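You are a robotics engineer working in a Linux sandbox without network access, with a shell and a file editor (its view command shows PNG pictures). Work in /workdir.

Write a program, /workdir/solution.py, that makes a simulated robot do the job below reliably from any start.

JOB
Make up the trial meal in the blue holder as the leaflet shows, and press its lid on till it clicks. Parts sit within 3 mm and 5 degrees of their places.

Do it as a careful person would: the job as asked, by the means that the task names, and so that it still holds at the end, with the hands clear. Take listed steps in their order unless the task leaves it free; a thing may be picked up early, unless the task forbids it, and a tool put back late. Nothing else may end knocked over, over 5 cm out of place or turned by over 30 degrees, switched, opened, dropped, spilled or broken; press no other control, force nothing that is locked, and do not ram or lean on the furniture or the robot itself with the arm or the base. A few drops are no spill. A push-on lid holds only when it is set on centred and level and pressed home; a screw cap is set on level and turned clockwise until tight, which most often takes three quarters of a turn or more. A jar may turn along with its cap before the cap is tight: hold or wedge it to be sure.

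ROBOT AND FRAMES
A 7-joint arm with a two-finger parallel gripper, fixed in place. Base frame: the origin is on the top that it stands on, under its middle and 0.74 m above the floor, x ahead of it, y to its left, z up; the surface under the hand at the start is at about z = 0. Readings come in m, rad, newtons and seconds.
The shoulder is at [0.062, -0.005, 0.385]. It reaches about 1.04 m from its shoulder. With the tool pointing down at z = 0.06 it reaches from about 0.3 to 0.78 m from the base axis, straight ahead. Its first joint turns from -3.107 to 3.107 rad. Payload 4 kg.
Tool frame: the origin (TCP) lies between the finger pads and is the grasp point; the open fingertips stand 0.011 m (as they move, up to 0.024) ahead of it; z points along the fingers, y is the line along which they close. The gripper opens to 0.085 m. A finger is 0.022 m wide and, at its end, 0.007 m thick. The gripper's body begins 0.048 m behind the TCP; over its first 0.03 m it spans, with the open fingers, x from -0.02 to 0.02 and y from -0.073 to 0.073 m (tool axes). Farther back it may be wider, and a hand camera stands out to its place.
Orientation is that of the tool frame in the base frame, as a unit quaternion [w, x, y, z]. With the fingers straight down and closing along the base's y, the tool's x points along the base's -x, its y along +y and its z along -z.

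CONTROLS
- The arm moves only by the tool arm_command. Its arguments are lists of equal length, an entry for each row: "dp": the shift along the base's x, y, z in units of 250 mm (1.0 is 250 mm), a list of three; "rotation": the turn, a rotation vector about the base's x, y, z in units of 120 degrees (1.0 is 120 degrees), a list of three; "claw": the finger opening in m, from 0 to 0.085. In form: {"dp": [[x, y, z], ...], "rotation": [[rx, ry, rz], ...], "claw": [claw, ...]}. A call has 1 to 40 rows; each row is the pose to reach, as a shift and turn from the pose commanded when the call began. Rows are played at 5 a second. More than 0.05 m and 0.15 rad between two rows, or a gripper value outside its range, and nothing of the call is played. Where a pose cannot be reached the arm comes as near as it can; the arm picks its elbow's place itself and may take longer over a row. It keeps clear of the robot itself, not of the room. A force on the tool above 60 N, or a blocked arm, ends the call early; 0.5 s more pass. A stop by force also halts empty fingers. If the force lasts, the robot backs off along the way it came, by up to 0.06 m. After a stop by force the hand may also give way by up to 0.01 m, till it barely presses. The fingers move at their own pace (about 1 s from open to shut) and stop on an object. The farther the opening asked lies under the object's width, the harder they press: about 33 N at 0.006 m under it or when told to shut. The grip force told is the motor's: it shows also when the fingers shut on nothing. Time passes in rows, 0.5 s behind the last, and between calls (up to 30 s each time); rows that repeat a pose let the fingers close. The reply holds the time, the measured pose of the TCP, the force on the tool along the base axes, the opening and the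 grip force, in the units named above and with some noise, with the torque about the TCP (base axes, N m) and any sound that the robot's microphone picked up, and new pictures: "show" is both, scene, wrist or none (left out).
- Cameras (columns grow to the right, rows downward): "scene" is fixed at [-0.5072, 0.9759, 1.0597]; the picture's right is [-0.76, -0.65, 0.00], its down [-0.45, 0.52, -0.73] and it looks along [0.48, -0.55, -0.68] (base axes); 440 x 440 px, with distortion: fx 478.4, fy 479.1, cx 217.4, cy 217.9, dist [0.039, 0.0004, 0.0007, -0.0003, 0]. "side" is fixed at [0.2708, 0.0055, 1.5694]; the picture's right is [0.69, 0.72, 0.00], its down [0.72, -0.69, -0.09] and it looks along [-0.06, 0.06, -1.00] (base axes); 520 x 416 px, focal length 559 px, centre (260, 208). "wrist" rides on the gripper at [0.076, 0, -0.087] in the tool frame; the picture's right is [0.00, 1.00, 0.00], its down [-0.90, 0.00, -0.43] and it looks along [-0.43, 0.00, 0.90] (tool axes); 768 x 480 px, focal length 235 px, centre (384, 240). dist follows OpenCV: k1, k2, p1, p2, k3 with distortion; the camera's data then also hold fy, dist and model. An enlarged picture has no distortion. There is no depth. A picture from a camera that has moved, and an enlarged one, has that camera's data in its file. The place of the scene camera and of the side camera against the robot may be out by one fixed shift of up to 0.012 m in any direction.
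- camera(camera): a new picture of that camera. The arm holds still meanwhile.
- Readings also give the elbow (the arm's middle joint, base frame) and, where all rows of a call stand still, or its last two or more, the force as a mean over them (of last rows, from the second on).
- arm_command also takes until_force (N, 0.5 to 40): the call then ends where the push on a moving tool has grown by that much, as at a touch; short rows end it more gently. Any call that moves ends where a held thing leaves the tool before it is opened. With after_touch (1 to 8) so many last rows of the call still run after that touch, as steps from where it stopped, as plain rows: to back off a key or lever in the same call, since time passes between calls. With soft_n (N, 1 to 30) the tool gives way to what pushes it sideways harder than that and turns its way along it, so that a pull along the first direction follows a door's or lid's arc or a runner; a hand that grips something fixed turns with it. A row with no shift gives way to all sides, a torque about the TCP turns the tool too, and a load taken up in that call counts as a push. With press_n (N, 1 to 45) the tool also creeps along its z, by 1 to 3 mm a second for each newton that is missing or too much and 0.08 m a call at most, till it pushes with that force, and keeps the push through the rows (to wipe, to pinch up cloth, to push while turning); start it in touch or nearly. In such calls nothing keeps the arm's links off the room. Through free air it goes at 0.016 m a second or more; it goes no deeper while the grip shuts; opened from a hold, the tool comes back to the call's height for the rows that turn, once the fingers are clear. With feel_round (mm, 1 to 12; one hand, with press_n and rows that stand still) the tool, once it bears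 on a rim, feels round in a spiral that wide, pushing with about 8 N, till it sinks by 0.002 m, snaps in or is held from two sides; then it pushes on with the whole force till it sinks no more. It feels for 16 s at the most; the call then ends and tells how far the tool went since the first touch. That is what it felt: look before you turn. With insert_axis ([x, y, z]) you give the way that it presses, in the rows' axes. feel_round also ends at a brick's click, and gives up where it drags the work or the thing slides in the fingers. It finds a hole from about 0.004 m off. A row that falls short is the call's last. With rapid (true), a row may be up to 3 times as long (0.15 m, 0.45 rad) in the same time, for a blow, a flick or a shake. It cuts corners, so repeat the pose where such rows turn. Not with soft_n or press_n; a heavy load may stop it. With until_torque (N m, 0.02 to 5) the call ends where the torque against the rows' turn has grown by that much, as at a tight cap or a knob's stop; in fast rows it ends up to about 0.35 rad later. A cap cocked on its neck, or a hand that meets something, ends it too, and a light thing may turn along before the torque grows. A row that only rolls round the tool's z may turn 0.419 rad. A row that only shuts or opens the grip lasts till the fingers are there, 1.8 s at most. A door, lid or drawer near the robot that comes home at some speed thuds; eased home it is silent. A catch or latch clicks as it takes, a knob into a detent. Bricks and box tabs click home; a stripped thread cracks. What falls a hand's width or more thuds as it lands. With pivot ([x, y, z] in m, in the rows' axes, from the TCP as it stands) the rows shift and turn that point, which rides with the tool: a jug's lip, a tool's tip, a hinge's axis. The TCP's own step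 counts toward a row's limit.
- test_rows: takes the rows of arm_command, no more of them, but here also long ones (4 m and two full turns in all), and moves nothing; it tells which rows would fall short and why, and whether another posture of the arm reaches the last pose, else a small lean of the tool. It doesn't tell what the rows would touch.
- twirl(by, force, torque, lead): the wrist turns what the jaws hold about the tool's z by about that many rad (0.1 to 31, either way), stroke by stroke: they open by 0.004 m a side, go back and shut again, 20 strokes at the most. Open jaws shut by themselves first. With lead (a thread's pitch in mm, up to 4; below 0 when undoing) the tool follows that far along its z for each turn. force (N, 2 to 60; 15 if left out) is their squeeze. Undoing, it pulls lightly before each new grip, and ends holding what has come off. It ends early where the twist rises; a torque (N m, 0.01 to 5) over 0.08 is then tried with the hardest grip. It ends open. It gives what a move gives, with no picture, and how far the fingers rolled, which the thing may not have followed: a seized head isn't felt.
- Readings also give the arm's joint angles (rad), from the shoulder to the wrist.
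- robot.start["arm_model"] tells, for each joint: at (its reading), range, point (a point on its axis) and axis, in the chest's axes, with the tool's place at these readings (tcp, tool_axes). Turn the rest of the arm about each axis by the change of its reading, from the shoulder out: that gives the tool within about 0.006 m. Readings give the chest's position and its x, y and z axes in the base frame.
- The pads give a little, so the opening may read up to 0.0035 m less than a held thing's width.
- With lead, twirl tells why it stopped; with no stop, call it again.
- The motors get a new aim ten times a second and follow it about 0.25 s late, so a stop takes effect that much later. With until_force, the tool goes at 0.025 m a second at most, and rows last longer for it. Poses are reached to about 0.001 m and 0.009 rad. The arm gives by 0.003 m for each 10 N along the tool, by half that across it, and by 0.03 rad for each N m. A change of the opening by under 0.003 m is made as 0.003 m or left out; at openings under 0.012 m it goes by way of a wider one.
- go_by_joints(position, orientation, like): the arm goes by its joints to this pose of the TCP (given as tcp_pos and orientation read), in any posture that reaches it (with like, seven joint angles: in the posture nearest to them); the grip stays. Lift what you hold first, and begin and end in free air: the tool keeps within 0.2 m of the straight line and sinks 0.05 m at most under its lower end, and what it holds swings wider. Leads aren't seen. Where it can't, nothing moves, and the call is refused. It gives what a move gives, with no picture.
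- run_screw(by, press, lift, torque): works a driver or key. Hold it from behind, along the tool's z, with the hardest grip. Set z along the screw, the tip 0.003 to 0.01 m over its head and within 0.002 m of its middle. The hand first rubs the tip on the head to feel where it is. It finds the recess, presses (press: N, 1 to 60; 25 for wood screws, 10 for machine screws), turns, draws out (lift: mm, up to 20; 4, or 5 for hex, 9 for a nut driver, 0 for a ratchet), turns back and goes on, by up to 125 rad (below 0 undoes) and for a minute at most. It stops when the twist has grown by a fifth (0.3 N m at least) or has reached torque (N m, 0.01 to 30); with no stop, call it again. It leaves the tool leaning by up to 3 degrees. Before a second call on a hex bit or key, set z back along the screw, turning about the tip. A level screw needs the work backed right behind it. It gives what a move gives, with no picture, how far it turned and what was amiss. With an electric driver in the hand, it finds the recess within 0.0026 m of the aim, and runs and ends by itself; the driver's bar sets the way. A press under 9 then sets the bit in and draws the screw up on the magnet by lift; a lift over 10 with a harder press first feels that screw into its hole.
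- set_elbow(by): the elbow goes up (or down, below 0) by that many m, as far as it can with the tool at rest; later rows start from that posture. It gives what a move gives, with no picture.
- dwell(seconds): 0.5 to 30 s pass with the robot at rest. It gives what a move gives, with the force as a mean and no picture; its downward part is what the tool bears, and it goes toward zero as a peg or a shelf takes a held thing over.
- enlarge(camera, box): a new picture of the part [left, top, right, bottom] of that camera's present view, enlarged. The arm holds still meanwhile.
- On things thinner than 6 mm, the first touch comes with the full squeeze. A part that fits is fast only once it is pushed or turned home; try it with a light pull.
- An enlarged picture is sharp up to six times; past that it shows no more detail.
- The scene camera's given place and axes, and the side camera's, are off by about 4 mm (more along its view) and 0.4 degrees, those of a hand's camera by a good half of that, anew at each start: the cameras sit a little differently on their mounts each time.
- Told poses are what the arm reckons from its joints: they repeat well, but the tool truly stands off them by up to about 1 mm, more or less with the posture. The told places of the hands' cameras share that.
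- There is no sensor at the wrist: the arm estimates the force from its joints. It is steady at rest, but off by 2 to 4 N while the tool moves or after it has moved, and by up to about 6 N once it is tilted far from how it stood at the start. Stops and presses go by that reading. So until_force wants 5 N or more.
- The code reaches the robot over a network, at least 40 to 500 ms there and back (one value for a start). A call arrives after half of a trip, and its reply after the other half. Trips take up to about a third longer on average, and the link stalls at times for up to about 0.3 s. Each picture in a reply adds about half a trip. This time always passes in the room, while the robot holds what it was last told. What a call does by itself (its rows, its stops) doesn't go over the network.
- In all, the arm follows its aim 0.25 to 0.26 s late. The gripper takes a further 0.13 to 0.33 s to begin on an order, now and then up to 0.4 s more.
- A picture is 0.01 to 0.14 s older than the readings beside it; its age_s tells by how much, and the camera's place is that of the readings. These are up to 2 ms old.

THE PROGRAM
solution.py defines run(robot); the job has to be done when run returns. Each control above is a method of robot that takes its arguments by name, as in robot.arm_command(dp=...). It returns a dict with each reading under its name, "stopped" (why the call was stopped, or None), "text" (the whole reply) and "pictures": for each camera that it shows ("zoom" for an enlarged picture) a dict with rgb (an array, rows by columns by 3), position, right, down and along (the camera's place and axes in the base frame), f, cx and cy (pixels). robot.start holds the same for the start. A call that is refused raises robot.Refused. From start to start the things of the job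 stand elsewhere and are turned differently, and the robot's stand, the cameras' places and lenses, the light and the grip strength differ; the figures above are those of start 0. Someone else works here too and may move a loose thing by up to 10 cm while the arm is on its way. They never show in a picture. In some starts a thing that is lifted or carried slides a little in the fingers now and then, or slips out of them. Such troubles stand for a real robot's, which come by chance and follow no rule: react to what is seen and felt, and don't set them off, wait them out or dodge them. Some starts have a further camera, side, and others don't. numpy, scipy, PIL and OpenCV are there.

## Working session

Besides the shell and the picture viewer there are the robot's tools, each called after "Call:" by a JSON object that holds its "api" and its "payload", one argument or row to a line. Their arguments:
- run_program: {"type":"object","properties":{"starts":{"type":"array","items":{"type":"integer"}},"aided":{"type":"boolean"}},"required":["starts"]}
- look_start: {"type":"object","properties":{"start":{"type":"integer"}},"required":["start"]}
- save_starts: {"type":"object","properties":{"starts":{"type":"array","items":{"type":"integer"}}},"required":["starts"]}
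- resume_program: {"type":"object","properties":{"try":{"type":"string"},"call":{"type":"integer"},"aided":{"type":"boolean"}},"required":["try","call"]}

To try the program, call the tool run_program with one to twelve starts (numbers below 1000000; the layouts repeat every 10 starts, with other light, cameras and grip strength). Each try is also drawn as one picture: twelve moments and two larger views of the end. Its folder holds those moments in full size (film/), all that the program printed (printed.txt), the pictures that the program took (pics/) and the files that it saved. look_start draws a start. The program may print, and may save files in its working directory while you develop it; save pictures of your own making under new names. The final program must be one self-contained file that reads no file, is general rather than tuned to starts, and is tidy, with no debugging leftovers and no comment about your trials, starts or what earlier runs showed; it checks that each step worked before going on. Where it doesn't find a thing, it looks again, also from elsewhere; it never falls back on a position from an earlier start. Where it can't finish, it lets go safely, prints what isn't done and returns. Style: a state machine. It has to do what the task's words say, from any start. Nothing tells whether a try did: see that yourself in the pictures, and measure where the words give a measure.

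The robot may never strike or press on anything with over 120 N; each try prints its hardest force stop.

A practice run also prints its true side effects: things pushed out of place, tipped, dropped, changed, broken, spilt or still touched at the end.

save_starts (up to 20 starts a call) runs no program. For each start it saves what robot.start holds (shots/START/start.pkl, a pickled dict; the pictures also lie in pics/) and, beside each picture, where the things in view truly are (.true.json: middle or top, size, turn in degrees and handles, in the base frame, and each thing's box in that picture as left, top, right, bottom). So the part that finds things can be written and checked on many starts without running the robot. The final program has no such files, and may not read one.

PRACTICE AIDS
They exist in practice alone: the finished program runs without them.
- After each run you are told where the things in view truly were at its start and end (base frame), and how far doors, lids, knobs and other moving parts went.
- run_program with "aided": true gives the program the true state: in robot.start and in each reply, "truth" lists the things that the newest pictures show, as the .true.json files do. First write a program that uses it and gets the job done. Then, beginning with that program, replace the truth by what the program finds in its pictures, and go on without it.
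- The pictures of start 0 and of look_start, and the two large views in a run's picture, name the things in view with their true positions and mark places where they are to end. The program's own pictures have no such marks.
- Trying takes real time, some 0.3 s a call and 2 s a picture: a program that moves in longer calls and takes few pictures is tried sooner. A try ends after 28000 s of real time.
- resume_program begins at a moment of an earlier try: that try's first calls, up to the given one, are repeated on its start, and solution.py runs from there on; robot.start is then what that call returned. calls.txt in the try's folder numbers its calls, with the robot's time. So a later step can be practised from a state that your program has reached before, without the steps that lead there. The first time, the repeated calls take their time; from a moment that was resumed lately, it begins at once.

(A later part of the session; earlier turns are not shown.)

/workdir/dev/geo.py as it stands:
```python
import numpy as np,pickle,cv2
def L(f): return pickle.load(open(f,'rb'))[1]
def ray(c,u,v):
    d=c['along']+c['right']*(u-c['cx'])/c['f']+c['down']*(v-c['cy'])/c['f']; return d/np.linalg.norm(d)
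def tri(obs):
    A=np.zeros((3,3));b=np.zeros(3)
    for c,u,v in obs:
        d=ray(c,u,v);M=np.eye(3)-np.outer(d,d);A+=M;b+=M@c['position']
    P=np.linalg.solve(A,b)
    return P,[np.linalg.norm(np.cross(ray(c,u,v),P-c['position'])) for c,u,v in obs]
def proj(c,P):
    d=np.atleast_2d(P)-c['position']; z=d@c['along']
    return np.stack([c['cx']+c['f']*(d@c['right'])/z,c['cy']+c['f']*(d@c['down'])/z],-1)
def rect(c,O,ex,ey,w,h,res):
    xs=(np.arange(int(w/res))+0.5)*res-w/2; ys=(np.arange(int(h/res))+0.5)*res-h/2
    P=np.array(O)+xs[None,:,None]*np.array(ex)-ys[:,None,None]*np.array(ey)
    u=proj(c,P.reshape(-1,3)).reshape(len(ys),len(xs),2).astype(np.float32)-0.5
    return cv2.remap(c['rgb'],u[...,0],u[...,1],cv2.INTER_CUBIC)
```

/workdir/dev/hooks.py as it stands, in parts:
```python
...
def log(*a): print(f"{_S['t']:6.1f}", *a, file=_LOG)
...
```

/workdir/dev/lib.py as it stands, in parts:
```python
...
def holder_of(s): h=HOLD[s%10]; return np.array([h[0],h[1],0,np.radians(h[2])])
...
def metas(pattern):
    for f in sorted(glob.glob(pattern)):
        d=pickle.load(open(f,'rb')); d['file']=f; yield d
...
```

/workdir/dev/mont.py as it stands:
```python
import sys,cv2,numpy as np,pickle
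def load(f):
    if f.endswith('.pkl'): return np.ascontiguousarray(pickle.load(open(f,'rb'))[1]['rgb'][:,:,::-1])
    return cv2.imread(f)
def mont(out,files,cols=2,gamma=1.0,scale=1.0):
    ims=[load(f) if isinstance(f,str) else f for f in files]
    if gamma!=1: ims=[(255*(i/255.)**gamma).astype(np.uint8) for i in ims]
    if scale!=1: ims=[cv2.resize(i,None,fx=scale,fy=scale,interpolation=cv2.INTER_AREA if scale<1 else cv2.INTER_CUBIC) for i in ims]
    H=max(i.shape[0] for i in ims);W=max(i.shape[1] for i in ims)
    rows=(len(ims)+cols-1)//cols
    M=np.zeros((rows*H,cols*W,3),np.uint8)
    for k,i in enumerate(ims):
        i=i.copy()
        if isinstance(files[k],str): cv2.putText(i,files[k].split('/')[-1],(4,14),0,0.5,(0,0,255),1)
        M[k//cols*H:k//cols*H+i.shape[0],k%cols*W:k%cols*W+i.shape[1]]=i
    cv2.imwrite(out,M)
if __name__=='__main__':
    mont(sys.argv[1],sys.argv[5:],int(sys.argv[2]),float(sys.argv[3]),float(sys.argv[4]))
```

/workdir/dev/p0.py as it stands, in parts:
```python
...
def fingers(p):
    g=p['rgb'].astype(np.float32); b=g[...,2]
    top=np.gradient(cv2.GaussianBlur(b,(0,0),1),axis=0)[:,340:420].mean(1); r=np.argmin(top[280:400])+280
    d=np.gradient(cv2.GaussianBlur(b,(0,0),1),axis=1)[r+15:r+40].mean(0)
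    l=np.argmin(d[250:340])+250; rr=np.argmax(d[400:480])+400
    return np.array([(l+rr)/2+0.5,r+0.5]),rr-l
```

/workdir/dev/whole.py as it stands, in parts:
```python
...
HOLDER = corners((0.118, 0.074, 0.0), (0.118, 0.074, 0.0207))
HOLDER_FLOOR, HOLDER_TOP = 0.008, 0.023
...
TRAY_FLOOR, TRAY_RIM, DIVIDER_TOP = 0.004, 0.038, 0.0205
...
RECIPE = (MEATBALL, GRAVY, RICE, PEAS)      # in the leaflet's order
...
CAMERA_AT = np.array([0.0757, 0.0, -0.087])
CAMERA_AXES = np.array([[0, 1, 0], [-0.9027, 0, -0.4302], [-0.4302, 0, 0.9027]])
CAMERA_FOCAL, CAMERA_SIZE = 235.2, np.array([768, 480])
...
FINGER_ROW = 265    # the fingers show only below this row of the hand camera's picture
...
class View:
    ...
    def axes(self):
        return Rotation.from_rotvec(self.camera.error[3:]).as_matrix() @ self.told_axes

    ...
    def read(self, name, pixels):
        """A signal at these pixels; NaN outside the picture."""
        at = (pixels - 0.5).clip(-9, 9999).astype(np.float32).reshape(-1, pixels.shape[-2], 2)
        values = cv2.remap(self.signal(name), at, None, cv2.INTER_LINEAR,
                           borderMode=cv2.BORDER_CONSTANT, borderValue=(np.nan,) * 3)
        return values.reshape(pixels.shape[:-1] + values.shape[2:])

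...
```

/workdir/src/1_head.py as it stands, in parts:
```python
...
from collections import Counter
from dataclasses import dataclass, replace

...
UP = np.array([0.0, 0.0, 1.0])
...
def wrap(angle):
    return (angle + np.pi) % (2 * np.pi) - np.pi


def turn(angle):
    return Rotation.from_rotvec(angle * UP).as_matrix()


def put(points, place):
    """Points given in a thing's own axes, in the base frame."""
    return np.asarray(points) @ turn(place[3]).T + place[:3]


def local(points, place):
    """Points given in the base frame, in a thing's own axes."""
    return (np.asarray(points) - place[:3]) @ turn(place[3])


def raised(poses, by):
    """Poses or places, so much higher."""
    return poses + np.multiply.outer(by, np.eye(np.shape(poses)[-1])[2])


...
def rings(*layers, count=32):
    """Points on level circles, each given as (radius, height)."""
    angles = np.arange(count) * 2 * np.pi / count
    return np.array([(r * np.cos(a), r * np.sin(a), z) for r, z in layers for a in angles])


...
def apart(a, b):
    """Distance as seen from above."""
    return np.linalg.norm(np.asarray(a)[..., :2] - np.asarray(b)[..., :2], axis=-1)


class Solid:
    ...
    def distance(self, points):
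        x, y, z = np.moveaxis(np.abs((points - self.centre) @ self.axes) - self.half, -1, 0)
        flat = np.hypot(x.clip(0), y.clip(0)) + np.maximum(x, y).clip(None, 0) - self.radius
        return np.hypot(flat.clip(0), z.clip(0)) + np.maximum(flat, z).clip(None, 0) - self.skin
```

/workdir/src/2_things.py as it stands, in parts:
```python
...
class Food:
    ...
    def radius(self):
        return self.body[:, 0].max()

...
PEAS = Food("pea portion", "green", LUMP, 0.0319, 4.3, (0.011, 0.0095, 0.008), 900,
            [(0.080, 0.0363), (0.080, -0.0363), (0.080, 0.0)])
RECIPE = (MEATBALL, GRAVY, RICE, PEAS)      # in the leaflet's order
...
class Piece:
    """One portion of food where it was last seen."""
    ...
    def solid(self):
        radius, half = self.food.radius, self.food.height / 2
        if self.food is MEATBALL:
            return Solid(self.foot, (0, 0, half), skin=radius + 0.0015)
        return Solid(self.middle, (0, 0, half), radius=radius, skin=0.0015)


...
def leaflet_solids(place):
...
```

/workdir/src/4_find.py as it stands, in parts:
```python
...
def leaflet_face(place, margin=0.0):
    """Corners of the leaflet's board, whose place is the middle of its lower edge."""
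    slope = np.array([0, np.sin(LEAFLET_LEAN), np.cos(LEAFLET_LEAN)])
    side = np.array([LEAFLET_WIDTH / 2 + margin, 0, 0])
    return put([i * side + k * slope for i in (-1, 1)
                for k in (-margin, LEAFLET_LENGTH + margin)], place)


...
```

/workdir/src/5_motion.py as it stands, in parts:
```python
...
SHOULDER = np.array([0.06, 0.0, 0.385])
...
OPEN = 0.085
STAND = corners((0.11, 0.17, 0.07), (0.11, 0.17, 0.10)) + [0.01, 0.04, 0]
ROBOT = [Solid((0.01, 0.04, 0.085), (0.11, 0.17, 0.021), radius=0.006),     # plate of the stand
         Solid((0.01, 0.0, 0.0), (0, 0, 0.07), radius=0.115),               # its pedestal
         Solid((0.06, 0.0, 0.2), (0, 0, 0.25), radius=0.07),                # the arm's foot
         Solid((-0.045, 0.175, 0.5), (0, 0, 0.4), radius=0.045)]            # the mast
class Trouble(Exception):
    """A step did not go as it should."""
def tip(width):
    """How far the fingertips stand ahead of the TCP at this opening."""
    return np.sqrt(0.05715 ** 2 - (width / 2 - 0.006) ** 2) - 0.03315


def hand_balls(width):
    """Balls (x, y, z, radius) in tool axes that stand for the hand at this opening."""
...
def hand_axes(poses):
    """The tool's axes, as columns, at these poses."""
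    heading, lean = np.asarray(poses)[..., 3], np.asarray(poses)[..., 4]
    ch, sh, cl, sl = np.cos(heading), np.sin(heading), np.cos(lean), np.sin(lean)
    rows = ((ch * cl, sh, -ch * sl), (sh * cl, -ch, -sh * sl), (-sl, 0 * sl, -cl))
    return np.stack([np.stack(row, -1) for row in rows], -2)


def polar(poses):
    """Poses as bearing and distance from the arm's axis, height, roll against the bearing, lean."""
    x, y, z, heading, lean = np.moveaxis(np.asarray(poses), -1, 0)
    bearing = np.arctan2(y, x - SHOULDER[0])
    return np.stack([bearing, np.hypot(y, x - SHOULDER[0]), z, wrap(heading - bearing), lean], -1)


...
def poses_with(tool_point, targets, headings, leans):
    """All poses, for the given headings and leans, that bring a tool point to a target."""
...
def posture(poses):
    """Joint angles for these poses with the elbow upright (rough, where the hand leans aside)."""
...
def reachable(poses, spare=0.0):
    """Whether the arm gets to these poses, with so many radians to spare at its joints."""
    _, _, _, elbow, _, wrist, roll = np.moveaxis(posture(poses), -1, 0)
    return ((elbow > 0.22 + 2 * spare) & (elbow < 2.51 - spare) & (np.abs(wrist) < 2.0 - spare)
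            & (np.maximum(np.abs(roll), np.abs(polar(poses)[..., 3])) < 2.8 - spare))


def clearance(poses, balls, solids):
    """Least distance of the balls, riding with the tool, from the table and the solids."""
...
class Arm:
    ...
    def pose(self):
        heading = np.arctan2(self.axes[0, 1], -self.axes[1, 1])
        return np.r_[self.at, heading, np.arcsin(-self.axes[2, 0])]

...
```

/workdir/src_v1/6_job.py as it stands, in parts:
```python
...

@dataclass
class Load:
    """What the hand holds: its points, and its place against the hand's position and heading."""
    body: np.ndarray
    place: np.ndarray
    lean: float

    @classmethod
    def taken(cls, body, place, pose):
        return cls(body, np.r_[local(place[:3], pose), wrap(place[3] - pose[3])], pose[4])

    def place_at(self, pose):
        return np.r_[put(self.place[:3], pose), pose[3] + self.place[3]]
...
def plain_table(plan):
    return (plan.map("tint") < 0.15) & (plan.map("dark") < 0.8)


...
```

View /workdir/v/a.png

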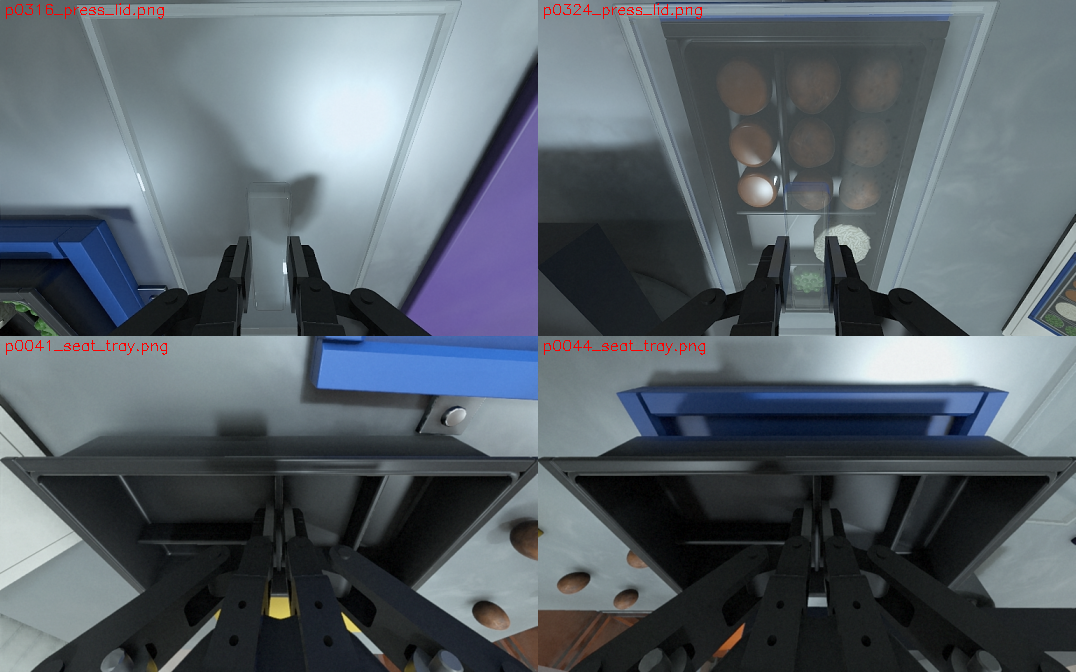

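```bash
cd /workdir; git mv 2>/dev/null; mv src/6_job.py src_v1/6_job_old.py; cat > src/6_plan.py <<'E'
# -------------------------------------------------------------------------------------- plans

HEADINGS = np.radians(np.arange(0, 360, 15))
LEANS = np.radians([0, 4, 8, 12, 16, 20, 25, -6, -12, -18, -24])
DROPS = np.r_[np.arange(0.0005, 0.016, 0.001), np.arange(0.017, 0.04, 0.003)]
LET_GO = 0.0035     # how much wider than a piece the fingers open to let it go
PUSH_COST = 11.0    # what speaks against putting a piece down beside its slot and pushing it there
DOUBTFUL = 0.027    # a piece that scored less may not be there


@dataclass
class Load:
    """What the hand holds."""
    body: np.ndarray    # its points in its own axes
    foot: np.ndarray    # the origin of these, in tool axes
    yaw: float = 0.0    # against the hand's heading
    lean: float = 0.0   # of the hand, at which it is level

    @classmethod
    def taken(cls, body, place, pose):
        return cls(body, (place[:3] - pose[:3]) @ hand_axes(pose), place[3] - pose[3], pose[4])

    def slid(self, x, z=0.0, pitch=0.0):
        return replace(self, foot=self.foot + [x, 0, z], lean=self.lean + pitch)

    def points(self):
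        """Its points in tool axes."""
        return self.body @ turn(self.yaw).T @ hand_axes([0, 0, 0, 0, self.lean]) + self.foot

    def balls(self):
        points = self.points()
        if len(points) < 16:
            points = np.concatenate([a + np.outer([0, 0.25, 0.5, 0.75], b - a)
                                     for a, b in zip(points, np.roll(points, 1, 0))])
        return np.pad(points[::len(points) // 49 + 1], ((0, 0), (0, 1)))

    def pose_for(self, place):
        """The hand's pose at which it stands level at this place."""
        return poses_with(self.foot, place[:3], [place[3] - self.yaw], [self.lean])[0]


def strain(poses):
    """What speaks against poses for the arm's sake."""
    return 0.6 * np.abs(polar(poses)[..., 3]) + 2 * ~reachable(poses, 0.1)


class Scene:
    """What is known of the table, and the poses that can be chosen on it."""

    def __init__(self):
        self.holder = self.leaflet = self.tray = self.lid = self.table = None
        self.mats, self.loose, self.inside = [], [], []

    def solids(self, but=None):
        solids = ROBOT + self.mats + [piece.solid() for piece in self.loose + self.inside
                                      if piece is not but and piece.score > DOUBTFUL]
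        for place, solids_of in ((self.holder, holder_solids), (self.leaflet, leaflet_solids),
                                 (self.tray, tray_solids), (self.lid, lid_solids)):
            if place is not None and place is not but:
                solids = solids + solids_of(place)
        return solids

    def near(self, point, but=None):
        return [solid for solid in self.solids(but)
                if solid.distance(point + np.outer([0, 0.15], UP)).min() < 0.15]

    def blinds(self):
        """What hides parts of the table from above."""
        foot = rings((0.07, 0.1), (0.07, 0.3), count=8) + SHOULDER * [1, 1, 0]
        return [STAND, foot, leaflet_face(self.leaflet, 0.006)]

    def in_holder(self, piece):
        return (np.abs(local(piece.foot, self.holder)[:2]) < HOLDER[:, :2].max(0) - 0.005).all()

    def filling(self, food):
        """Each slot of a food, with the piece in the tray that belongs there or None."""
        frame = np.r_[(self.tray[:3] + raised(self.holder, HOLDER_FLOOR)[:3]) / 2, self.tray[3]]
        slots = put(np.c_[food.slots, [TRAY_FLOOR] * len(food.slots)], frame)
        pieces = [piece for piece in self.inside if piece.food is food]
        costs = [apart(slots, piece.foot).clip(0, 0.008) + 1e-5 * np.arange(len(slots))
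                 for piece in pieces]
        owners = {k: pieces[i] for i, k in zip(*linear_sum_assignment(np.reshape(costs, (-1, len(slots)))))}
        return [(slot, owners.get(k)) for k, slot in enumerate(slots)]

    def has_room(self, piece, feet, overlap):
        """Whether a piece would be clear of all else on these feet, but for so much overlap."""
        girth = rings((piece.food.radius - overlap, piece.food.height / 2), count=16)
        points = np.reshape(feet, (-1, 1, 3)) + girth
        return all(solid.distance(points).min() > 0 for solid in self.near(piece.foot, piece))

    def free_spot(self, radius, but=None):
        """A bare place on the table, in easy reach, for a thing of this radius."""
        plan = self.table
        room = cv2.distanceTransform(plain_table(plan).astype(np.uint8), cv2.DIST_L2, 5) * plan.cell
        spots = plan.points[::4, ::4][room[::4, ::4] > radius + 0.005] * [1, 1, 0]
        spots = spots[np.abs(apart(spots, SHOULDER) - 0.43) < 0.15]
        if len(spots) == 0:
            raise Trouble("there is no free spot on the table")
        gaps = np.min([solid.distance(spots + UP * 0.008) for solid in self.solids(but)], axis=0)
        return spots[(apart(spots, self.holder) - 20 * gaps.clip(None, radius + 0.035)).argmin()]

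    def viewpoints(self, points, eye, now, balls):
        """Poses that have the points in the camera's sight, those with it nearest to eye first."""
        shifts = np.r_[[0 * UP], rings((0.03, 0), (0.07, 0), (0.13, 0), count=8)]
        eyes = eye + shifts + np.multiply.outer([0, 0.04, 0.09, 0.16], UP)[:, None]
        poses = poses_with(CAMERA_AT, eyes, HEADINGS[::2], LEANS)
        poses = poses[reachable(poses, 0.08)]
        ahead = ((points - poses[:, None, :3]) @ hand_axes(poses) - CAMERA_AT) @ CAMERA_AXES.T
        pixels = CAMERA_SIZE / 2 + CAMERA_FOCAL * ahead[..., :2] / ahead[..., 2:].clip(1e-3)
        poses = poses[((pixels > 6) & (pixels < (CAMERA_SIZE[0] - 6, FINGER_ROW))).all((1, 2))]
        eyes = poses[:, :3] + hand_axes(poses) @ CAMERA_AT
        rolls = polar(poses)[:, 3]
        cost = (30 * np.linalg.norm((eyes - eye) * [1, 1, 0.5], axis=1) + np.abs(poses[:, 4])
                + 0.4 * np.abs(rolls) + 0.3 * np.abs(rolls - polar(now)[3])
                + 2 * (0.25 - posture(poses)[:, 1]).clip(0))
        solids, screens = self.solids(), ROBOT + leaflet_solids(self.leaflet)[:1]
        for k in np.argsort(cost)[:400]:
            sight = np.linspace(points.mean(0), eyes[k], 12)[2:]
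            if min(screen.distance(sight).min() for screen in screens) > 0.012 \
                    and clearance(poses[k], balls, solids) > 0.015:
                yield poses[k]

    def release(self, piece, load, spot, drops=DROPS):
        """The best pose at which to let a piece go over a spot, and what speaks against it."""
        feet = spot + np.outer(drops - load.body[:, 2].min(), UP)
        poses = poses_with(load.foot, feet, self.holder[3] + HEADINGS, [load.lean])
        poses = poses[reachable(poses) & reachable(raised(poses, 0.04))]
        if len(poses) == 0:
            return None, np.inf
        room = clearance(poses, hand_balls(2 * piece.food.radius + LET_GO), self.near(spot, piece))
        cost = (piece.food.bounce * (poses[:, 2] - poses[:, 2].min()) + strain(poses)
                + 300 * (0.003 - room).clip(0) + np.where(room > 0, 0, np.inf))
        return poses[cost.argmin()], cost.min()

    def push(self, piece, slot):
        """How to push a piece to its slot with one pad: first pose, last pose, opening; or None."""
        food, gap = piece.food, slot - piece.foot
        solids, best, least = self.near(piece.foot, piece), None, 600 * apart(slot, piece.foot) + 1
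        for swerve in np.radians([0, 3, -3, 7, -7, 13, -13, 22, -22, 33, -33]):
            bearing = np.arctan2(gap[1], gap[0]) + swerve
            ahead, aside = turn(bearing).T[:2]
            way, miss = np.linspace(0, gap @ ahead, 6)[:, None] * ahead, 1000 * abs(gap @ aside)
            if miss > least or not self.has_room(piece, piece.foot + way[1:], 0.004):
                continue
            way[0] = -0.002 * ahead
            shifts, bites = (a.ravel() for a in np.meshgrid([0, 0.005, -0.005], food.bites))
            pads = (piece.foot - food.radius * ahead + np.outer(shifts, aside)
                    + np.outer(food.height - bites, UP))
            for width, side in itertools.product((OPEN, 0.072, 0.060, 0.048), (1, -1)):
                paths = poses_with((0, side * width / 2, tip(width)), pads, [bearing - side * np.pi / 2], [0])
                paths = paths[:, None] + np.pad(way, ((0, 0), (0, 2)))
                room = clearance(paths, hand_balls(width), solids).min(1)
                cost = (miss + 0.1 * strain(paths).max(1) + 30 * np.abs(shifts)
                        + 50 * (food.bites[0] - bites) + 100 * (0.003 - room).clip(0))
                cost[(room < 0) | ~reachable(paths).all(1)] = np.inf
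                if cost.min() < least:
                    best, least = (*paths[cost.argmin(), [0, -1]], width), cost.min()
        return best

    def landing(self, piece, slot):
        """Where to let a piece go: over its slot, or where the fingers have room beside it."""
        food = piece.food
        load = Load(food.body, UP * (tip(2 * food.radius) + food.height - food.bites[-1]))
        best, least = slot, self.release(piece, load, slot)[1]
        for offset, quarter in itertools.product(np.arange(0.008, 0.027, 0.003), range(4)):
            spot = put((offset, 0, 0), np.r_[slot, self.tray[3] + quarter * np.pi / 2])
            there = replace(self, inside=[p for p in self.inside if p is not piece])
            if PUSH_COST < least and there.has_room(Piece(food, spot), spot, 0.0025):
                cost = PUSH_COST + 100 * offset + self.release(piece, load, spot, DROPS[:4])[1]
                if cost < least and there.push(Piece(food, spot), slot):
                    best, least = spot, cost
        return best, least - (best is not slot) * PUSH_COST

    def grasp(self, piece, spot, now):
        """The best way to take a piece that is to be let go over the spot: pose and opening."""
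        food, width, best, least = piece.food, 2 * piece.food.radius, None, np.inf
        solids, headings = self.near(piece.foot, piece), self.holder[3] + HEADINGS
        if np.any(piece.tilt):      # the pads must come to its round side
            headings = np.arctan2(*piece.tilt[::-1]) + np.add.outer([-1.57, 1.57], [-0.2, 0, 0.2]).ravel()
        for lean, bite in itertools.product(LEANS, food.bites):
            own = 4 * abs(lean) + 400 * (food.bites[0] - bite)
            tips = piece.foot + UP * (food.height - bite)
            grasps = poses_with((0, 0, tip(width)), tips, headings, [lean])
            grasps = grasps[reachable(grasps) & reachable(raised(grasps, 0.06))]
            if len(grasps) == 0 or own > least:
                continue
            own += self.release(piece, Load.taken(food.body, np.r_[piece.foot, 0], grasps[0]), spot)[1]
            for play in (0.016, 0.007):
                room = clearance(grasps, np.r_[hand_balls(width), hand_balls(width + play)], solids)
                cost = (min(own, 200) + 2 * (play < 0.01) + 200 * (0.005 - room).clip(0) + strain(grasps)
                        + 0.3 * np.abs(polar(grasps)[:, 3] - polar(now)[3]) + np.where(room > 0, 0, np.inf))
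                if cost.min() < least:
                    best, least = (grasps[cost.argmin()], width + play), cost.min()
        return best

    def grasp_flat(self, body, place, grips, width, goals):
        """The best pose at which to take the tray or the lid, for one of the goals, or None.

        Each grip is a point of it for the fingertips, and a heading in its axes.
        """
        solids, balls, best, least = self.solids(place), hand_balls(width + 0.02), None, np.inf
        for (*point, heading), lean, goal in itertools.product(grips, LEANS, goals):
            grasp = poses_with((0, 0, tip(width)), put(point, place), [place[3] + heading], [lean])[0]
            release = Load.taken(body, place, grasp).pose_for(goal)
            poses = np.array([grasp, release, raised(grasp, 0.06), raised(release, 0.05)])
            cost = strain(poses).sum() + 4 * abs(lean)
            if cost < least and reachable(poses).all() and clearance(poses, balls, solids).min() > 0:
                best, least = grasp, cost
        return best
E
python3 - <<'E'
f='/workdir/src/6_plan.py'; s=open(f).read()
s=s.replace('''class Scene:
    """What is known of the table, and the poses that can be chosen on it."""

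    def __init__(self):
        self.holder = self.leaflet = self.tray = self.lid = self.table = None
        self.mats, self.loose, self.inside = [], [], []
''','''@dataclass
class Scene:
    """What is known of the table, and the poses that can be chosen on it."""
    holder: np.ndarray = None
    leaflet: np.ndarray = None
    tray: np.ndarray = None
    lid: np.ndarray = None
    table: Plan = None
    mats: list = field(default_factory=list)
    loose: list = field(default_factory=list)       # pieces on the table
    inside: list = field(default_factory=list)      # pieces in the seated tray
''')
open(f,'w').write(s)
f='/workdir/src/1_head.py'; s=open(f).read(); open(f,'w').write(s.replace("dataclass, replace","dataclass, field, replace"))
E
cat > dev/p1.py <<'E'
from lib import *
# landing plans for each slot, all holder positions
for s in (0,4,1,5):
    h=holder_of(s); sc=Scene(holder=h,tray=raised(h,HOLDER_FLOOR),leaflet=np.r_[put((0,0.233,0),h),h[3]])
    print('layout',s)
    for food in RECIPE:
        for k in range(len(food.slots)):
            slot=sc.filling(food)[k][0]; p=Piece(food,np.array([0.5,0.4,0])); t=time.time()
            spot,cost=sc.landing(p,slot); out=''
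            for b in food.bites:
                load=Load(food.body, UP*(tip(2*food.radius)+food.height-b)); pose,c=sc.release(p,load,spot)
                out+=f' | {1000*(pose[2]-load.foot[2]-spot[2]):4.1f} hd {np.degrees(wrap(pose[3]-h[3])):4.0f}'
            if spot is not slot:
                a,b,w=sc.push(Piece(food,spot),slot); out+=f' push w {w} tipz {1000*(a[2]-tip(w)):.1f}'
            print(' ',food.name[:4],np.array(food.slots[k])*1000,'off',(local(spot,h)-local(slot,h))[:2]*1000,f'{cost:.1f}',out,f'{time.time()-t:.1f}s')
            sc.inside.append(Piece(food,slot))
E
python3 dev/p1.py
```

```text
layout 0
  meat [-82.3   4. ] off [0. 0.] 5.2  |  8.5 hd -180 |  5.5 hd -180 |  2.5 hd -180 0.1s
  meat [-15.7   4. ] off [0. 0.] 4.9  |  8.5 hd  135 |  5.5 hd  135 |  2.5 hd  135 0.1s
  meat [-49.   4.] off [0. 0.] 4.9  |  8.5 hd  150 |  5.5 hd  150 |  2.5 hd  150 0.2s
  meat [-82.3  38. ] off [23. -0.] 2.8  |  0.5 hd   90 |  0.5 hd   90 |  0.5 hd   90 push w 0.085 tipz 22.0 0.3s
  meat [-15.7  38. ] off [0. 0.] 5.3  |  8.5 hd   90 |  5.5 hd   90 |  2.5 hd   90 0.1s
  meat [-49.  38.] off [0. 0.] 25.2  | 20.0 hd   90 | 15.5 hd   90 | 12.5 hd   90 0.2s
  grav [-82.3 -36. ] off [26. -0.] 3.2  |  0.5 hd   90 |  0.5 hd   90 |  0.5 hd   90 push w 0.085 tipz 21.0 0.4s
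  grav [-15.7 -36. ] off [0. 0.] 8.8  |  9.5 hd   90 |  8.5 hd   90 |  6.5 hd   90 0.2s
  grav [-49. -36.] off [0. 0.] 8.6  | 11.5 hd   90 | 10.5 hd   90 |  8.5 hd   90 0.3sTraceback (most recent call last):
  File "/workdir/dev/p1.py", line 12, in <module>
    out+=f' | {1000*(pose[2]-load.foot[2]-spot[2]):4.1f} hd {np.degrees(wrap(pose[3]-h[3])):4.0f}'
                     ~~~~^^^
TypeError: 'NoneType' object is not subscriptable
```

```bash
cd /workdir; python3 - <<'E'
import pickle
d=pickle.load(open('shots/4/start.pkl','rb'))
m=d['arm_model']
print(m if not isinstance(m,dict) else m.keys())
for j in (m['joints'] if isinstance(m,dict) and 'joints' in m else []): print(j)
E
grep -h " q \[" runs/01[45]*/log.txt | sed 's/.* q \[//; s/\].*//' | awk -F, '{print $4}' | sort -n | tail -3
```

```text
dict_keys(['at', 'range', 'point', 'axis', 'slides', 'tcp', 'tool_axes'])
 2.46
 2.46
 2.47
```

```bash
cd /workdir; python3 - <<'E'
import pickle
d=pickle.load(open('shots/4/start.pkl','rb'))
m=d['arm_model']
for k,v in m.items(): print(k,v)
E
grep -h " q \[" runs/01[45]*/log.txt | awk '/q \[/' | sed 's/.* \(\[[^]]*\]\) w .* q \[/\1 /; s/\].*$//;' | head -0; python3 - <<'E'
import sys; sys.path.insert(0,'/workdir/dev')
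from lib import *
R=[]
for d in glob.glob('/workdir/runs/01[45]*'):
    q={}
    for l in open(d+'/log.txt'):
        m=re.match(r'\s*[\d.]+\s+#(\d+) arm.* q (\[.*?\])',l)
        if m: q[int(m[1])]=eval(m[2])
    for m in metas(d+'/p*.pkl'):
        n=int(re.search(r'p(\d+)_',m['file'])[1])
        if n-1 in q: R.append((posture(m['pose'])[3],q[n-1][3],q[n-1][2]))
R=np.array(R); R=R[np.argsort(-R[:,0])]; print(R[:25]); print(R[-8:])
E
```

```text
at [0.96185, 0.31748, -0.10594, 1.78146, 0.03822, 1.0451, 2.06001]
range [[-3.05433, 3.05433], [-2.19911, 2.19911], [-3.05433, 3.05433], [0.03491, 2.53073], [-3.05433, 3.05433], [-2.04204, 2.04204], [-3.05433, 3.05433]]
point [[0.06, 0.0, -0.1283], [0.0644, -0.0031, 0.0], [0.1072, 0.0472, 0.1999], [0.1392, 0.1041, 0.4], [0.2183, 0.2663, 0.2955], [0.2612, 0.3473, 0.2423], [0.261, 0.3473, 0.0748]]
axis [[0.0, 0.0, 1.0], [-0.8203, 0.572, 0.0], [-0.1786, -0.2561, -0.95], [-0.8731, 0.4863, 0.033], [-0.4062, -0.7634, 0.5023], [-0.8828, 0.4698, 0.0], [0.0003, 0.0005, 1.0]]
slides [False, False, False, False, False, False, False]
tcp [0.261, 0.3472, -0.0672]
tool_axes [[-1.0, -0.0001, 0.0003], [-0.0001, 1.0, -0.0005], [-0.0003, -0.0005, -1.0]]
[[ 2.444  2.44   0.05 ]
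 [ 2.444  2.44   0.05 ]
 [ 2.444  2.44  -0.32 ]
 [ 2.444  2.46   0.47 ]
 [ 2.444  2.45  -0.02 ]
 [ 2.444  2.45   0.35 ]
 [ 2.444  2.45   0.35 ]
 [ 2.444  2.47   0.76 ]
 [ 2.436  2.44   0.24 ]
 [ 2.43   2.42  -0.24 ]
 [ 2.43   2.44   0.08 ]
 [ 2.43   2.43   0.05 ]
 [ 2.43   2.44   0.15 ]
 [ 2.429  2.44   0.29 ]
 [ 2.429  2.44   0.36 ]
 [ 2.429  2.44   0.39 ]
 [ 2.429  2.43  -0.13 ]
 [ 2.429  2.42  -0.24 ]
 [ 2.428  2.44   0.34 ]
 [ 2.428  2.43  -0.13 ]
 [ 2.428  2.42  -0.44 ]
 [ 2.428  2.43   0.15 ]
 [ 2.428  2.44   0.28 ]
 [ 2.428  2.42  -0.25 ]
 [ 2.428  2.44   0.37 ]]
[[ 0.502  0.5    0.11 ]
 [ 0.455  0.46   0.24 ]
 [ 0.45   0.43  -0.34 ]
 [ 0.446  0.45   0.3  ]
 [ 0.44   0.43  -0.32 ]
 [ 0.439  0.44   0.39 ]
 [ 0.437  0.43  -0.3  ]
 [ 0.437  0.44   0.4  ]]
```

```bash
cd /workdir; python3 - <<'E'
f='/workdir/src/6_plan.py'; s=open(f).read()
a=s.index('    def push('); b=s.index('    def grasp(')
s=s[:a]+'''    def push(self, piece, slot):
        """How to push a piece to its slot with one pad: first pose, last pose, opening; or None."""
        food, gap = piece.food, slot - piece.foot
        solids, best, least = self.near(piece.foot, piece), None, 600 * apart(slot, piece.foot) + 2
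        for swerve in np.radians([0, 3, -3, 7, -7, 13, -13, 22, -22, 33, -33]):
            bearing = np.arctan2(gap[1], gap[0]) + swerve
            ahead, aside = turn(bearing).T[:2]
            way, miss = np.linspace(0, gap @ ahead, 6)[:, None] * ahead, 1000 * abs(gap @ aside)
            if miss > least or not self.has_room(piece, piece.foot + way[1:], 0.004):
                continue
            way[0] = -0.002 * ahead
            pads = np.array([piece.foot - food.radius * ahead + shift * aside + UP * (food.height - bite)
                             for shift in (0, 0.005, -0.005) for bite in food.bites])
            for lean, width, side in itertools.product(FEW_LEANS, (OPEN, 0.072, 0.058), (1, -1)):
                paths = poses_with((0, side * width / 2, tip(width)), pads, [bearing - side * np.pi / 2], [lean])
                paths = paths[:, None] + np.pad(way, ((0, 0), (0, 2)))
                if miss + abs(lean) > least or not reachable(paths).all():
                    continue
                room = clearance(paths, hand_balls(width), solids).min(1)
                cost = (miss + abs(lean) + 0.1 * strain(paths).max(1) + 0.05 * np.arange(len(pads))
                        + 100 * (0.002 - room).clip(0) + np.where(room > 0, 0, np.inf))
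                if cost.min() < least:
                    best, least = (*paths[cost.argmin(), [0, -1]], width), cost.min()
        return best

    def landing(self, piece, slot):
        """Where to let a piece go, over its slot or beside it, and what speaks against that."""
        food = piece.food
        scene = replace(self, inside=[other for other in self.inside if other is not piece])
        foot = UP * (food.height - food.bites[-1]) * [1, 1, -1]

        def against(spot, drops):
            grasps = poses_with((0, 0, tip(2 * food.radius)), -foot, [0], FEW_LEANS)
            return min(scene.release(piece, Load.taken(food.body, np.zeros(4), grasp), spot, drops)[1]
                       + 4 * abs(grasp[4]) for grasp in grasps)

        best, least = slot, against(slot, DROPS)
        for offset, quarter in itertools.product(np.arange(0.008, 0.027, 0.003), range(4)):
            spot = put((offset, 0, 0), np.r_[slot, self.tray[3] + quarter * np.pi / 2])
            if PUSH_COST < least and scene.has_room(Piece(food, spot), spot, 0.0025):
                cost = PUSH_COST + 100 * offset + against(spot, DROPS[:4])
                if cost < least and scene.push(Piece(food, spot), slot):
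                    best, least = spot, cost
        return best, least - (best is not slot) * PUSH_COST

'''+s[b:]
s=s.replace('''        foot = UP * (food.height - food.bites[-1]) * [1, 1, -1]

        def against(spot, drops):
            grasps = poses_with((0, 0, tip(2 * food.radius)), -foot, [0], FEW_LEANS)
''','''        grasps = poses_with((0, 0, tip(2 * food.radius)), UP * (food.height - food.bites[-1]), [0], FEW_LEANS)

        def against(spot, drops):
''')
s=s.replace("DROPS = ","FEW_LEANS = np.radians([0, 12, -12, 25, -24])\nDROPS = ",1)
open(f,'w').write(s)
E
cat > dev/p1.py <<'E'
from lib import *
# landing plans for each slot, all holder positions
for s in (0,4,1,5):
    h=holder_of(s); sc=Scene(holder=h,tray=raised(h,HOLDER_FLOOR),leaflet=np.r_[put((0,0.233,0),h),h[3]])
    print('layout',s)
    for food in RECIPE:
        for k in range(len(food.slots)):
            slot=sc.filling(food)[k][0]; p=Piece(food,np.array([0.45,0.35,0])); t=time.time()
            spot,cost=sc.landing(p,slot); t1=time.time()
            g,w=sc.grasp(p,spot,np.array([.4,.2,.2,.5,0])); t2=time.time()
            load=Load.taken(food.body,np.r_[p.foot,0],g); pose,c=sc.release(p,load,spot)
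            foot=pose[:3]+hand_axes(pose)@load.foot; tips=g[:3]+hand_axes(g)[:,2]*tip(2*food.radius)
            out=f' bite {1000*(food.height-tips[2]):.1f} lean {np.degrees(g[4]):3.0f} drop {1000*(foot[2]-spot[2]):4.1f} hd {np.degrees(wrap(pose[3]-h[3])):4.0f} c {c:.1f} q4 {posture(pose)[3]:.2f}'
            if spot is not slot:
                a,b,w=sc.push(Piece(food,spot),slot); out+=f' push w {w} lean {np.degrees(a[4]):.0f} z {1000*a[2]:.1f}'
            print(' ',food.name[:4],np.array(food.slots[k])*1000,'off',(local(spot,h)-local(slot,h))[:2]*1000,f'{cost:.1f}',out,f'{t1-t:.1f}s {t2-t1:.1f}s')
            sc.inside.append(Piece(food,slot))
E
python3 dev/p1.py
```

```text
layout 0
  meat [-82.3   4. ] off [0. 0.] 5.2  bite 14.0 lean   0 drop  2.5 hd -180 c 5.2 q4 2.23 0.2s 1.3s
  meat [-15.7   4. ] off [0. 0.] 4.9  bite 14.0 lean   0 drop  2.5 hd  135 c 4.9 q4 2.40 0.2s 1.3s
  meat [-49.   4.] off [0. 0.] 4.9  bite 14.0 lean   0 drop  2.5 hd  150 c 4.9 q4 2.32 0.2s 1.6s
  meat [-82.3  38. ] off [23. -0.] 2.8  bite 20.0 lean -12 drop  0.5 hd   90 c 1.1 q4 2.35 push w 0.085 lean 0 z 32.8 0.6s 1.3s
  meat [-15.7  38. ] off [0. 0.] 5.3  bite 14.0 lean   0 drop  2.5 hd   90 c 5.3 q4 2.33 0.2s 1.7s
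  meat [-49.  38.] off [0. 0.] 25.2  bite 14.0 lean -12 drop 12.5 hd   90 c 25.3 q4 2.38 0.3s 1.8s
  grav [-82.3 -36. ] off [26. -0.] 3.2  bite 10.0 lean -12 drop  0.5 hd  -90 c 1.3 q4 2.24 push w 0.085 lean 0 z 31.8 0.8s 1.7s
  grav [-15.7 -36. ] off [0. 0.] 8.8  bite 7.0 lean -12 drop  8.5 hd -105 c 9.2 q4 2.38 0.2s 1.3s
  grav [-49. -36.] off [0. 0.] 8.6  bite 7.0 lean   0 drop  8.5 hd   90 c 8.6 q4 2.39 0.2s 1.9s
  rice [ 31.  -27.2] off [0. 0.] 5.6  bite 7.0 lean -12 drop  4.5 hd  -75 c 5.9 q4 2.38 0.1s 0.8s
  rice [31.  27.2] off [0. 0.] 4.3  bite 7.0 lean   4 drop  2.5 hd   75 c 3.1 q4 2.41 0.2s 1.5s
  pea  [80.  36.3] off [ -0. -20.] 4.1  bite 9.5 lean -18 drop  0.5 hd    0 c 2.2 q4 2.35 push w 0.085 lean 0 z 33.8 0.5s 0.8s
  pea  [ 80.  -36.3] off [0. 0.] 22.6  bite 8.0 lean  20 drop 23.0 hd  135 c 20.8 q4 2.34 1.8s 0.5s
  pea  [80.  0.] off [0. 0.] 14.1  bite 8.0 lean -18 drop 12.5 hd    0 c 13.0 q4 2.39 0.2s 0.8s
layout 4
  meat [-82.3   4. ] off [0. 0.] 5.2  bite 14.0 lean   0 drop  2.5 hd -180 c 5.2 q4 2.36 0.1s 1.1s
  meat [-15.7   4. ] off [0. 0.] 5.7  bite 14.0 lean   8 drop  2.5 hd  135 c 4.8 q4 2.37 0.1s 0.7s
  meat [-49.   4.] off [0. 0.] 6.9  bite 14.0 lean   0 drop  2.5 hd  150 c 6.9 q4 2.44 0.1s 1.0s
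  meat [-82.3  38. ] off [23. -0.] 2.8  bite 20.0 lean   0 drop  0.5 hd   90 c 1.0 q4 2.34 push w 0.085 lean 0 z 32.8 0.6s 1.1s
  meat [-15.7  38. ] off [0. 0.] 7.2  bite 14.0 lean   0 drop  2.5 hd   90 c 7.2 q4 2.43 0.2s 1.3s
  meat [-49.  38.] off [0. 0.] 25.2  bite 14.0 lean   0 drop 12.5 hd   90 c 25.2 q4 2.36 0.2s 1.5s
  grav [-82.3 -36. ] off [26. -0.] 4.0  bite 10.0 lean -12 drop  0.5 hd  -90 c 1.3 q4 2.35 push w 0.085 lean 0 z 31.8 0.7s 1.1s
  grav [-15.7 -36. ] off [0. 0.] 11.3  bite 7.0 lean  16 drop  9.5 hd  105 c 9.3 q4 2.34 0.4s 0.7s
  grav [-49. -36.] off [0. 0.] 11.1  bite 7.0 lean -12 drop 10.5 hd  -90 c 11.2 q4 2.37 0.2s 0.9s
  rice [ 31.  -27.2] off [0. 0.] 6.7  bite 7.0 lean  16 drop  5.5 hd  105 c 5.4 q4 2.41 0.1s 0.6s
  rice [31.  27.2] off [0. 0.] 4.8  bite 7.0 lean -12 drop  3.5 hd -105 c 4.9 q4 2.37 0.1s 0.9s
  pea  [80.  36.3] off [ -0. -23.] 4.8  bite 11.0 lean -24 drop  0.5 hd    0 c 1.5 q4 2.39 push w 0.085 lean 12 z 33.6 0.6s 0.6s
  pea  [ 80.  -36.3] off [0. 0.] 22.7  bite 9.5 lean  25 drop 23.0 hd  135 c 21.3 q4 2.35 1.0s 0.3s
  pea  [80.  0.] off [0. 0.] 15.6  bite 8.0 lean -24 drop 14.5 hd  -15 c 14.6 q4 2.36 0.2s 0.6s
layout 1
  meat [-82.3   4. ] off [0. 0.] 5.2  bite 14.0 lean   0 drop  2.5 hd -180 c 5.2 q4 2.31 0.1s 1.0s
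  meat [-15.7   4. ] off [0. 0.] 5.7  bite 14.0 lean   4 drop  2.5 hd  135 c 4.9 q4 2.38 0.1s 0.9s
  meat [-49.   4.] off [0. 0.] 5.0  bite 14.0 lean   0 drop  2.5 hd  150 c 5.0 q4 2.38 0.1s 1.2s
  meat [-82.3  38. ] off [23.  0.] 2.7  bite 20.0 lean   0 drop  0.5 hd   90 c 1.0 q4 2.28 push w 0.085 lean 0 z 32.8 0.6s 0.3s
  meat [-15.7  38. ] off [0. 0.] 5.2  bite 14.0 lean   0 drop  2.5 hd   90 c 5.2 q4 2.37 0.2s 1.5s
  meat [-49.  38.] off [0. 0.] 25.2  bite 14.0 lean   0 drop 12.5 hd   90 c 25.2 q4 2.31 0.3s 1.8s
  grav [-82.3 -36. ] off [26. -0.] 4.0  bite 10.0 lean   4 drop  0.5 hd   90 c 0.6 q4 2.40 push w 0.085 lean 0 z 31.8 0.7s 0.5s
  grav [-15.7 -36. ] off [0. 0.] 9.3  bite 7.0 lean  12 drop  8.5 hd  105 c 8.4 q4 2.35 0.1s 0.8s
  grav [-49. -36.] off [0. 0.] 10.6  bite 7.0 lean   0 drop  8.5 hd   90 c 10.6 q4 2.47 0.2s 1.2s
  rice [ 31.  -27.2] off [0. 0.] 6.7  bite 7.0 lean   8 drop  2.5 hd   90 c 5.1 q4 2.50 0.1s 0.6s
  rice [31.  27.2] off [0. 0.] 4.2  bite 7.0 lean   8 drop  2.5 hd   75 c 3.1 q4 2.37 0.2s 1.3s
  pea  [80.  36.3] off [ -0. -23.] 4.8  bite 11.0 lean  20 drop  0.5 hd -180 c 0.8 q4 2.39 push w 0.085 lean 0 z 33.8 0.5s 0.6s
  pea  [ 80.  -36.3] off [ 0. 17.] 4.6  bite 9.5 lean  20 drop  0.5 hd  165 c 1.3 q4 2.40 push w 0.085 lean 25 z 32.8 0.4s 0.5s
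  pea  [80.  0.] off [0. 0.] 14.2  bite 8.0 lean  12 drop 11.5 hd  165 c 13.3 q4 2.48 0.2s 0.7s
layout 5
  meat [-82.3   4. ] off [0. 0.] 5.1  bite 14.0 lean   0 drop  2.5 hd -180 c 5.1 q4 2.04 0.2s 1.2s
  meat [-15.7   4. ] off [0. 0.] 4.9  bite 14.0 lean   0 drop  2.5 hd  150 c 4.9 q4 2.22 0.2s 1.4s
  meat [-49.   4.] off [0. 0.] 4.8  bite 14.0 lean   0 drop  2.5 hd  150 c 4.8 q4 2.13 0.2s 1.6s
  meat [-82.3  38. ] off [23.  0.] 2.9  bite 20.0 lean   0 drop  0.5 hd   90 c 1.1 q4 2.04 push w 0.085 lean 0 z 32.8 0.7s 0.4s
  meat [-15.7  38. ] off [0. 0.] 5.3  bite 14.0 lean   0 drop  2.5 hd   90 c 5.3 q4 2.15 0.3s 1.9s
  meat [-49.  38.] off [0. 0.] 25.3  bite 14.0 lean   0 drop 12.5 hd   90 c 25.3 q4 2.07 0.3s 2.1s
  grav [-82.3 -36. ] off [26.  0.] 3.3  bite 10.0 lean   0 drop  0.5 hd   90 c 0.7 q4 2.18 push w 0.085 lean 0 z 31.8 0.8s 0.3s
  grav [-15.7 -36. ] off [0. 0.] 6.8  bite 7.0 lean   0 drop  6.5 hd   90 c 6.8 q4 2.29 0.3s 2.0s
  grav [-49. -36.] off [0. 0.] 8.7  bite 7.0 lean   0 drop  8.5 hd   90 c 8.7 q4 2.20 0.3s 2.3s
  rice [ 31.  -27.2] off [0. 0.] 3.8  bite 7.0 lean   4 drop  2.5 hd   90 c 3.2 q4 2.35 0.2s 1.7s
  rice [31.  27.2] off [0. 0.] 2.4  bite 7.0 lean   0 drop  1.5 hd   75 c 2.4 q4 2.29 0.3s 2.3s
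  pea  [80.  36.3] off [ -0. -23.] 3.7  bite 11.0 lean   4 drop  0.5 hd -180 c 0.5 q4 2.37 push w 0.085 lean 0 z 33.8 0.8s 0.5s
  pea  [ 80.  -36.3] off [ 0. 23.] 3.6  bite 11.0 lean   8 drop  0.5 hd -180 c 0.7 q4 2.38 push w 0.085 lean 12 z 33.6 0.6s 0.6s
  pea  [80.  0.] off [0. 0.] 11.4  bite 8.0 lean   4 drop 10.5 hd -180 c 10.2 q4 2.41 0.3s 1.5s
```

```bash
cd /workdir; python3 - <<'E'
f='/workdir/src/6_plan.py'; s=open(f).read()
a=s.index('            for lean, width, side in itertools.product(FEW_LEANS, (OPEN'); b=s.index('                room = clearance(paths')
s=s[:a]+'''            for width, point, heading, lean in PUSHERS:
                paths = poses_with(point, pads, [bearing + heading], [lean])
                paths = paths[:, None] + np.pad(way, ((0, 0), (0, 2)))
                if miss + abs(lean) > least or not reachable(paths).all():
                    continue
'''+s[b:]
s=s.replace('''DOUBTFUL =''','''# Ways to push, as opening, tool point, heading against the push, and lean: with the pad of one
# open finger, or with the edge of the shut fingers.
PUSHERS = ([(width, (0, side * width / 2, tip(width)), -side * np.pi / 2, lean)
            for lean in FEW_LEANS for width in (OPEN, 0.070) for side in (1, -1)]
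           + [(0.0, (side * 0.011, 0, tip(0.0)), (side < 0) * np.pi, lean)
              for lean in FEW_LEANS for side in (1, -1) if side * lean <= 0])
DOUBTFUL =''')
s=s.replace("to its slot with one pad: first","to its slot: first")
s=s.replace("for shift in (0, 0.005, -0.005)","for shift in (0, 0.003, -0.003)")
open(f,'w').write(s)
f='/workdir/src/2_things.py'; s=open(f).read()
s=s.replace("[(0.080, 0.0363), (0.080, -0.0363), (0.080, 0.0)]","[(0.080, -0.0363), (0.080, 0.0363), (0.080, 0.0)]")
open(f,'w').write(s)
E
python3 dev/p1.py | grep -E "layout|push|pea"
```

```text
layout 0
  meat [-82.3  38. ] off [23. -0.] 2.8  bite 20.0 lean -12 drop  0.5 hd   90 c 1.1 q4 2.35 push w 0.085 lean 0 z 32.8 0.5s 1.2s
  grav [-82.3 -36. ] off [26. -0.] 3.2  bite 10.0 lean -12 drop  0.5 hd  -90 c 1.3 q4 2.24 push w 0.085 lean 0 z 31.8 0.8s 1.5s
  pea  [ 80.  -36.3] off [ 0. 17.] 4.5  bite 9.5 lean -18 drop  0.5 hd  -15 c 2.3 q4 2.38 push w 0.0 lean 12 z 43.9 0.5s 0.8s
  pea  [80.  36.3] off [ -0. -20.] 4.1  bite 9.5 lean -18 drop  0.5 hd    0 c 2.2 q4 2.35 push w 0.085 lean 0 z 33.8 0.6s 1.1s
  pea  [80.  0.] off [0. 0.] 14.1  bite 8.0 lean -18 drop 12.5 hd    0 c 13.0 q4 2.39 0.2s 1.0s
layout 4
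  meat [-82.3  38. ] off [23. -0.] 2.8  bite 20.0 lean   0 drop  0.5 hd   90 c 1.0 q4 2.34 push w 0.085 lean 0 z 32.8 0.7s 1.5s
  grav [-82.3 -36. ] off [26. -0.] 4.0  bite 10.0 lean -12 drop  0.5 hd  -90 c 1.3 q4 2.35 push w 0.085 lean 0 z 31.8 0.5s 0.7s
  pea  [ 80.  -36.3] off [ 0. 17.] 4.6  bite 8.0 lean -24 drop  0.5 hd  -15 c 2.0 q4 2.40 push w 0.0 lean 12 z 43.9 0.2s 0.3s
  pea  [80.  36.3] off [ -0. -23.] 4.8  bite 11.0 lean -24 drop  0.5 hd    0 c 1.5 q4 2.39 push w 0.085 lean 12 z 33.6 0.4s 0.7s
  pea  [80.  0.] off [0. 0.] 15.6  bite 8.0 lean -24 drop 14.5 hd  -15 c 14.6 q4 2.36 0.2s 0.6s
layout 1
  meat [-82.3  38. ] off [23.  0.] 2.7  bite 20.0 lean   0 drop  0.5 hd   90 c 1.0 q4 2.28 push w 0.085 lean 0 z 32.8 0.4s 0.2s
  grav [-82.3 -36. ] off [26. -0.] 4.0  bite 10.0 lean   4 drop  0.5 hd   90 c 0.6 q4 2.40 push w 0.085 lean 0 z 31.8 0.4s 0.3s
  pea  [ 80.  -36.3] off [ 0. 17.] 4.6  bite 9.5 lean  20 drop  0.5 hd  165 c 1.3 q4 2.40 push w 0.085 lean 25 z 32.8 0.2s 0.4s
  pea  [80.  36.3] off [ -0. -23.] 4.8  bite 11.0 lean  20 drop  0.5 hd -180 c 1.0 q4 2.39 push w 0.085 lean 0 z 33.8 0.3s 0.4s
  pea  [80.  0.] off [0. 0.] 14.2  bite 8.0 lean  12 drop 11.5 hd  165 c 13.3 q4 2.48 0.1s 0.4s
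layout 5
  meat [-82.3  38. ] off [23.  0.] 2.9  bite 20.0 lean   0 drop  0.5 hd   90 c 1.1 q4 2.04 push w 0.085 lean 0 z 32.8 0.4s 0.2s
  grav [-82.3 -36. ] off [26.  0.] 3.3  bite 10.0 lean   0 drop  0.5 hd   90 c 0.7 q4 2.18 push w 0.085 lean 0 z 31.8 1.0s 0.4s
  pea  [ 80.  -36.3] off [ 0. 23.] 3.6  bite 11.0 lean   8 drop  0.5 hd -180 c 0.5 q4 2.38 push w 0.085 lean 12 z 33.6 0.4s 0.3s
  pea  [80.  36.3] off [ -0. -23.] 3.7  bite 11.0 lean   4 drop  0.5 hd -180 c 0.8 q4 2.37 push w 0.085 lean 0 z 33.8 0.5s 0.4s
  pea  [80.  0.] off [0. 0.] 11.4  bite 8.0 lean   4 drop 10.5 hd -180 c 10.2 q4 2.41 0.2s 1.0s
```

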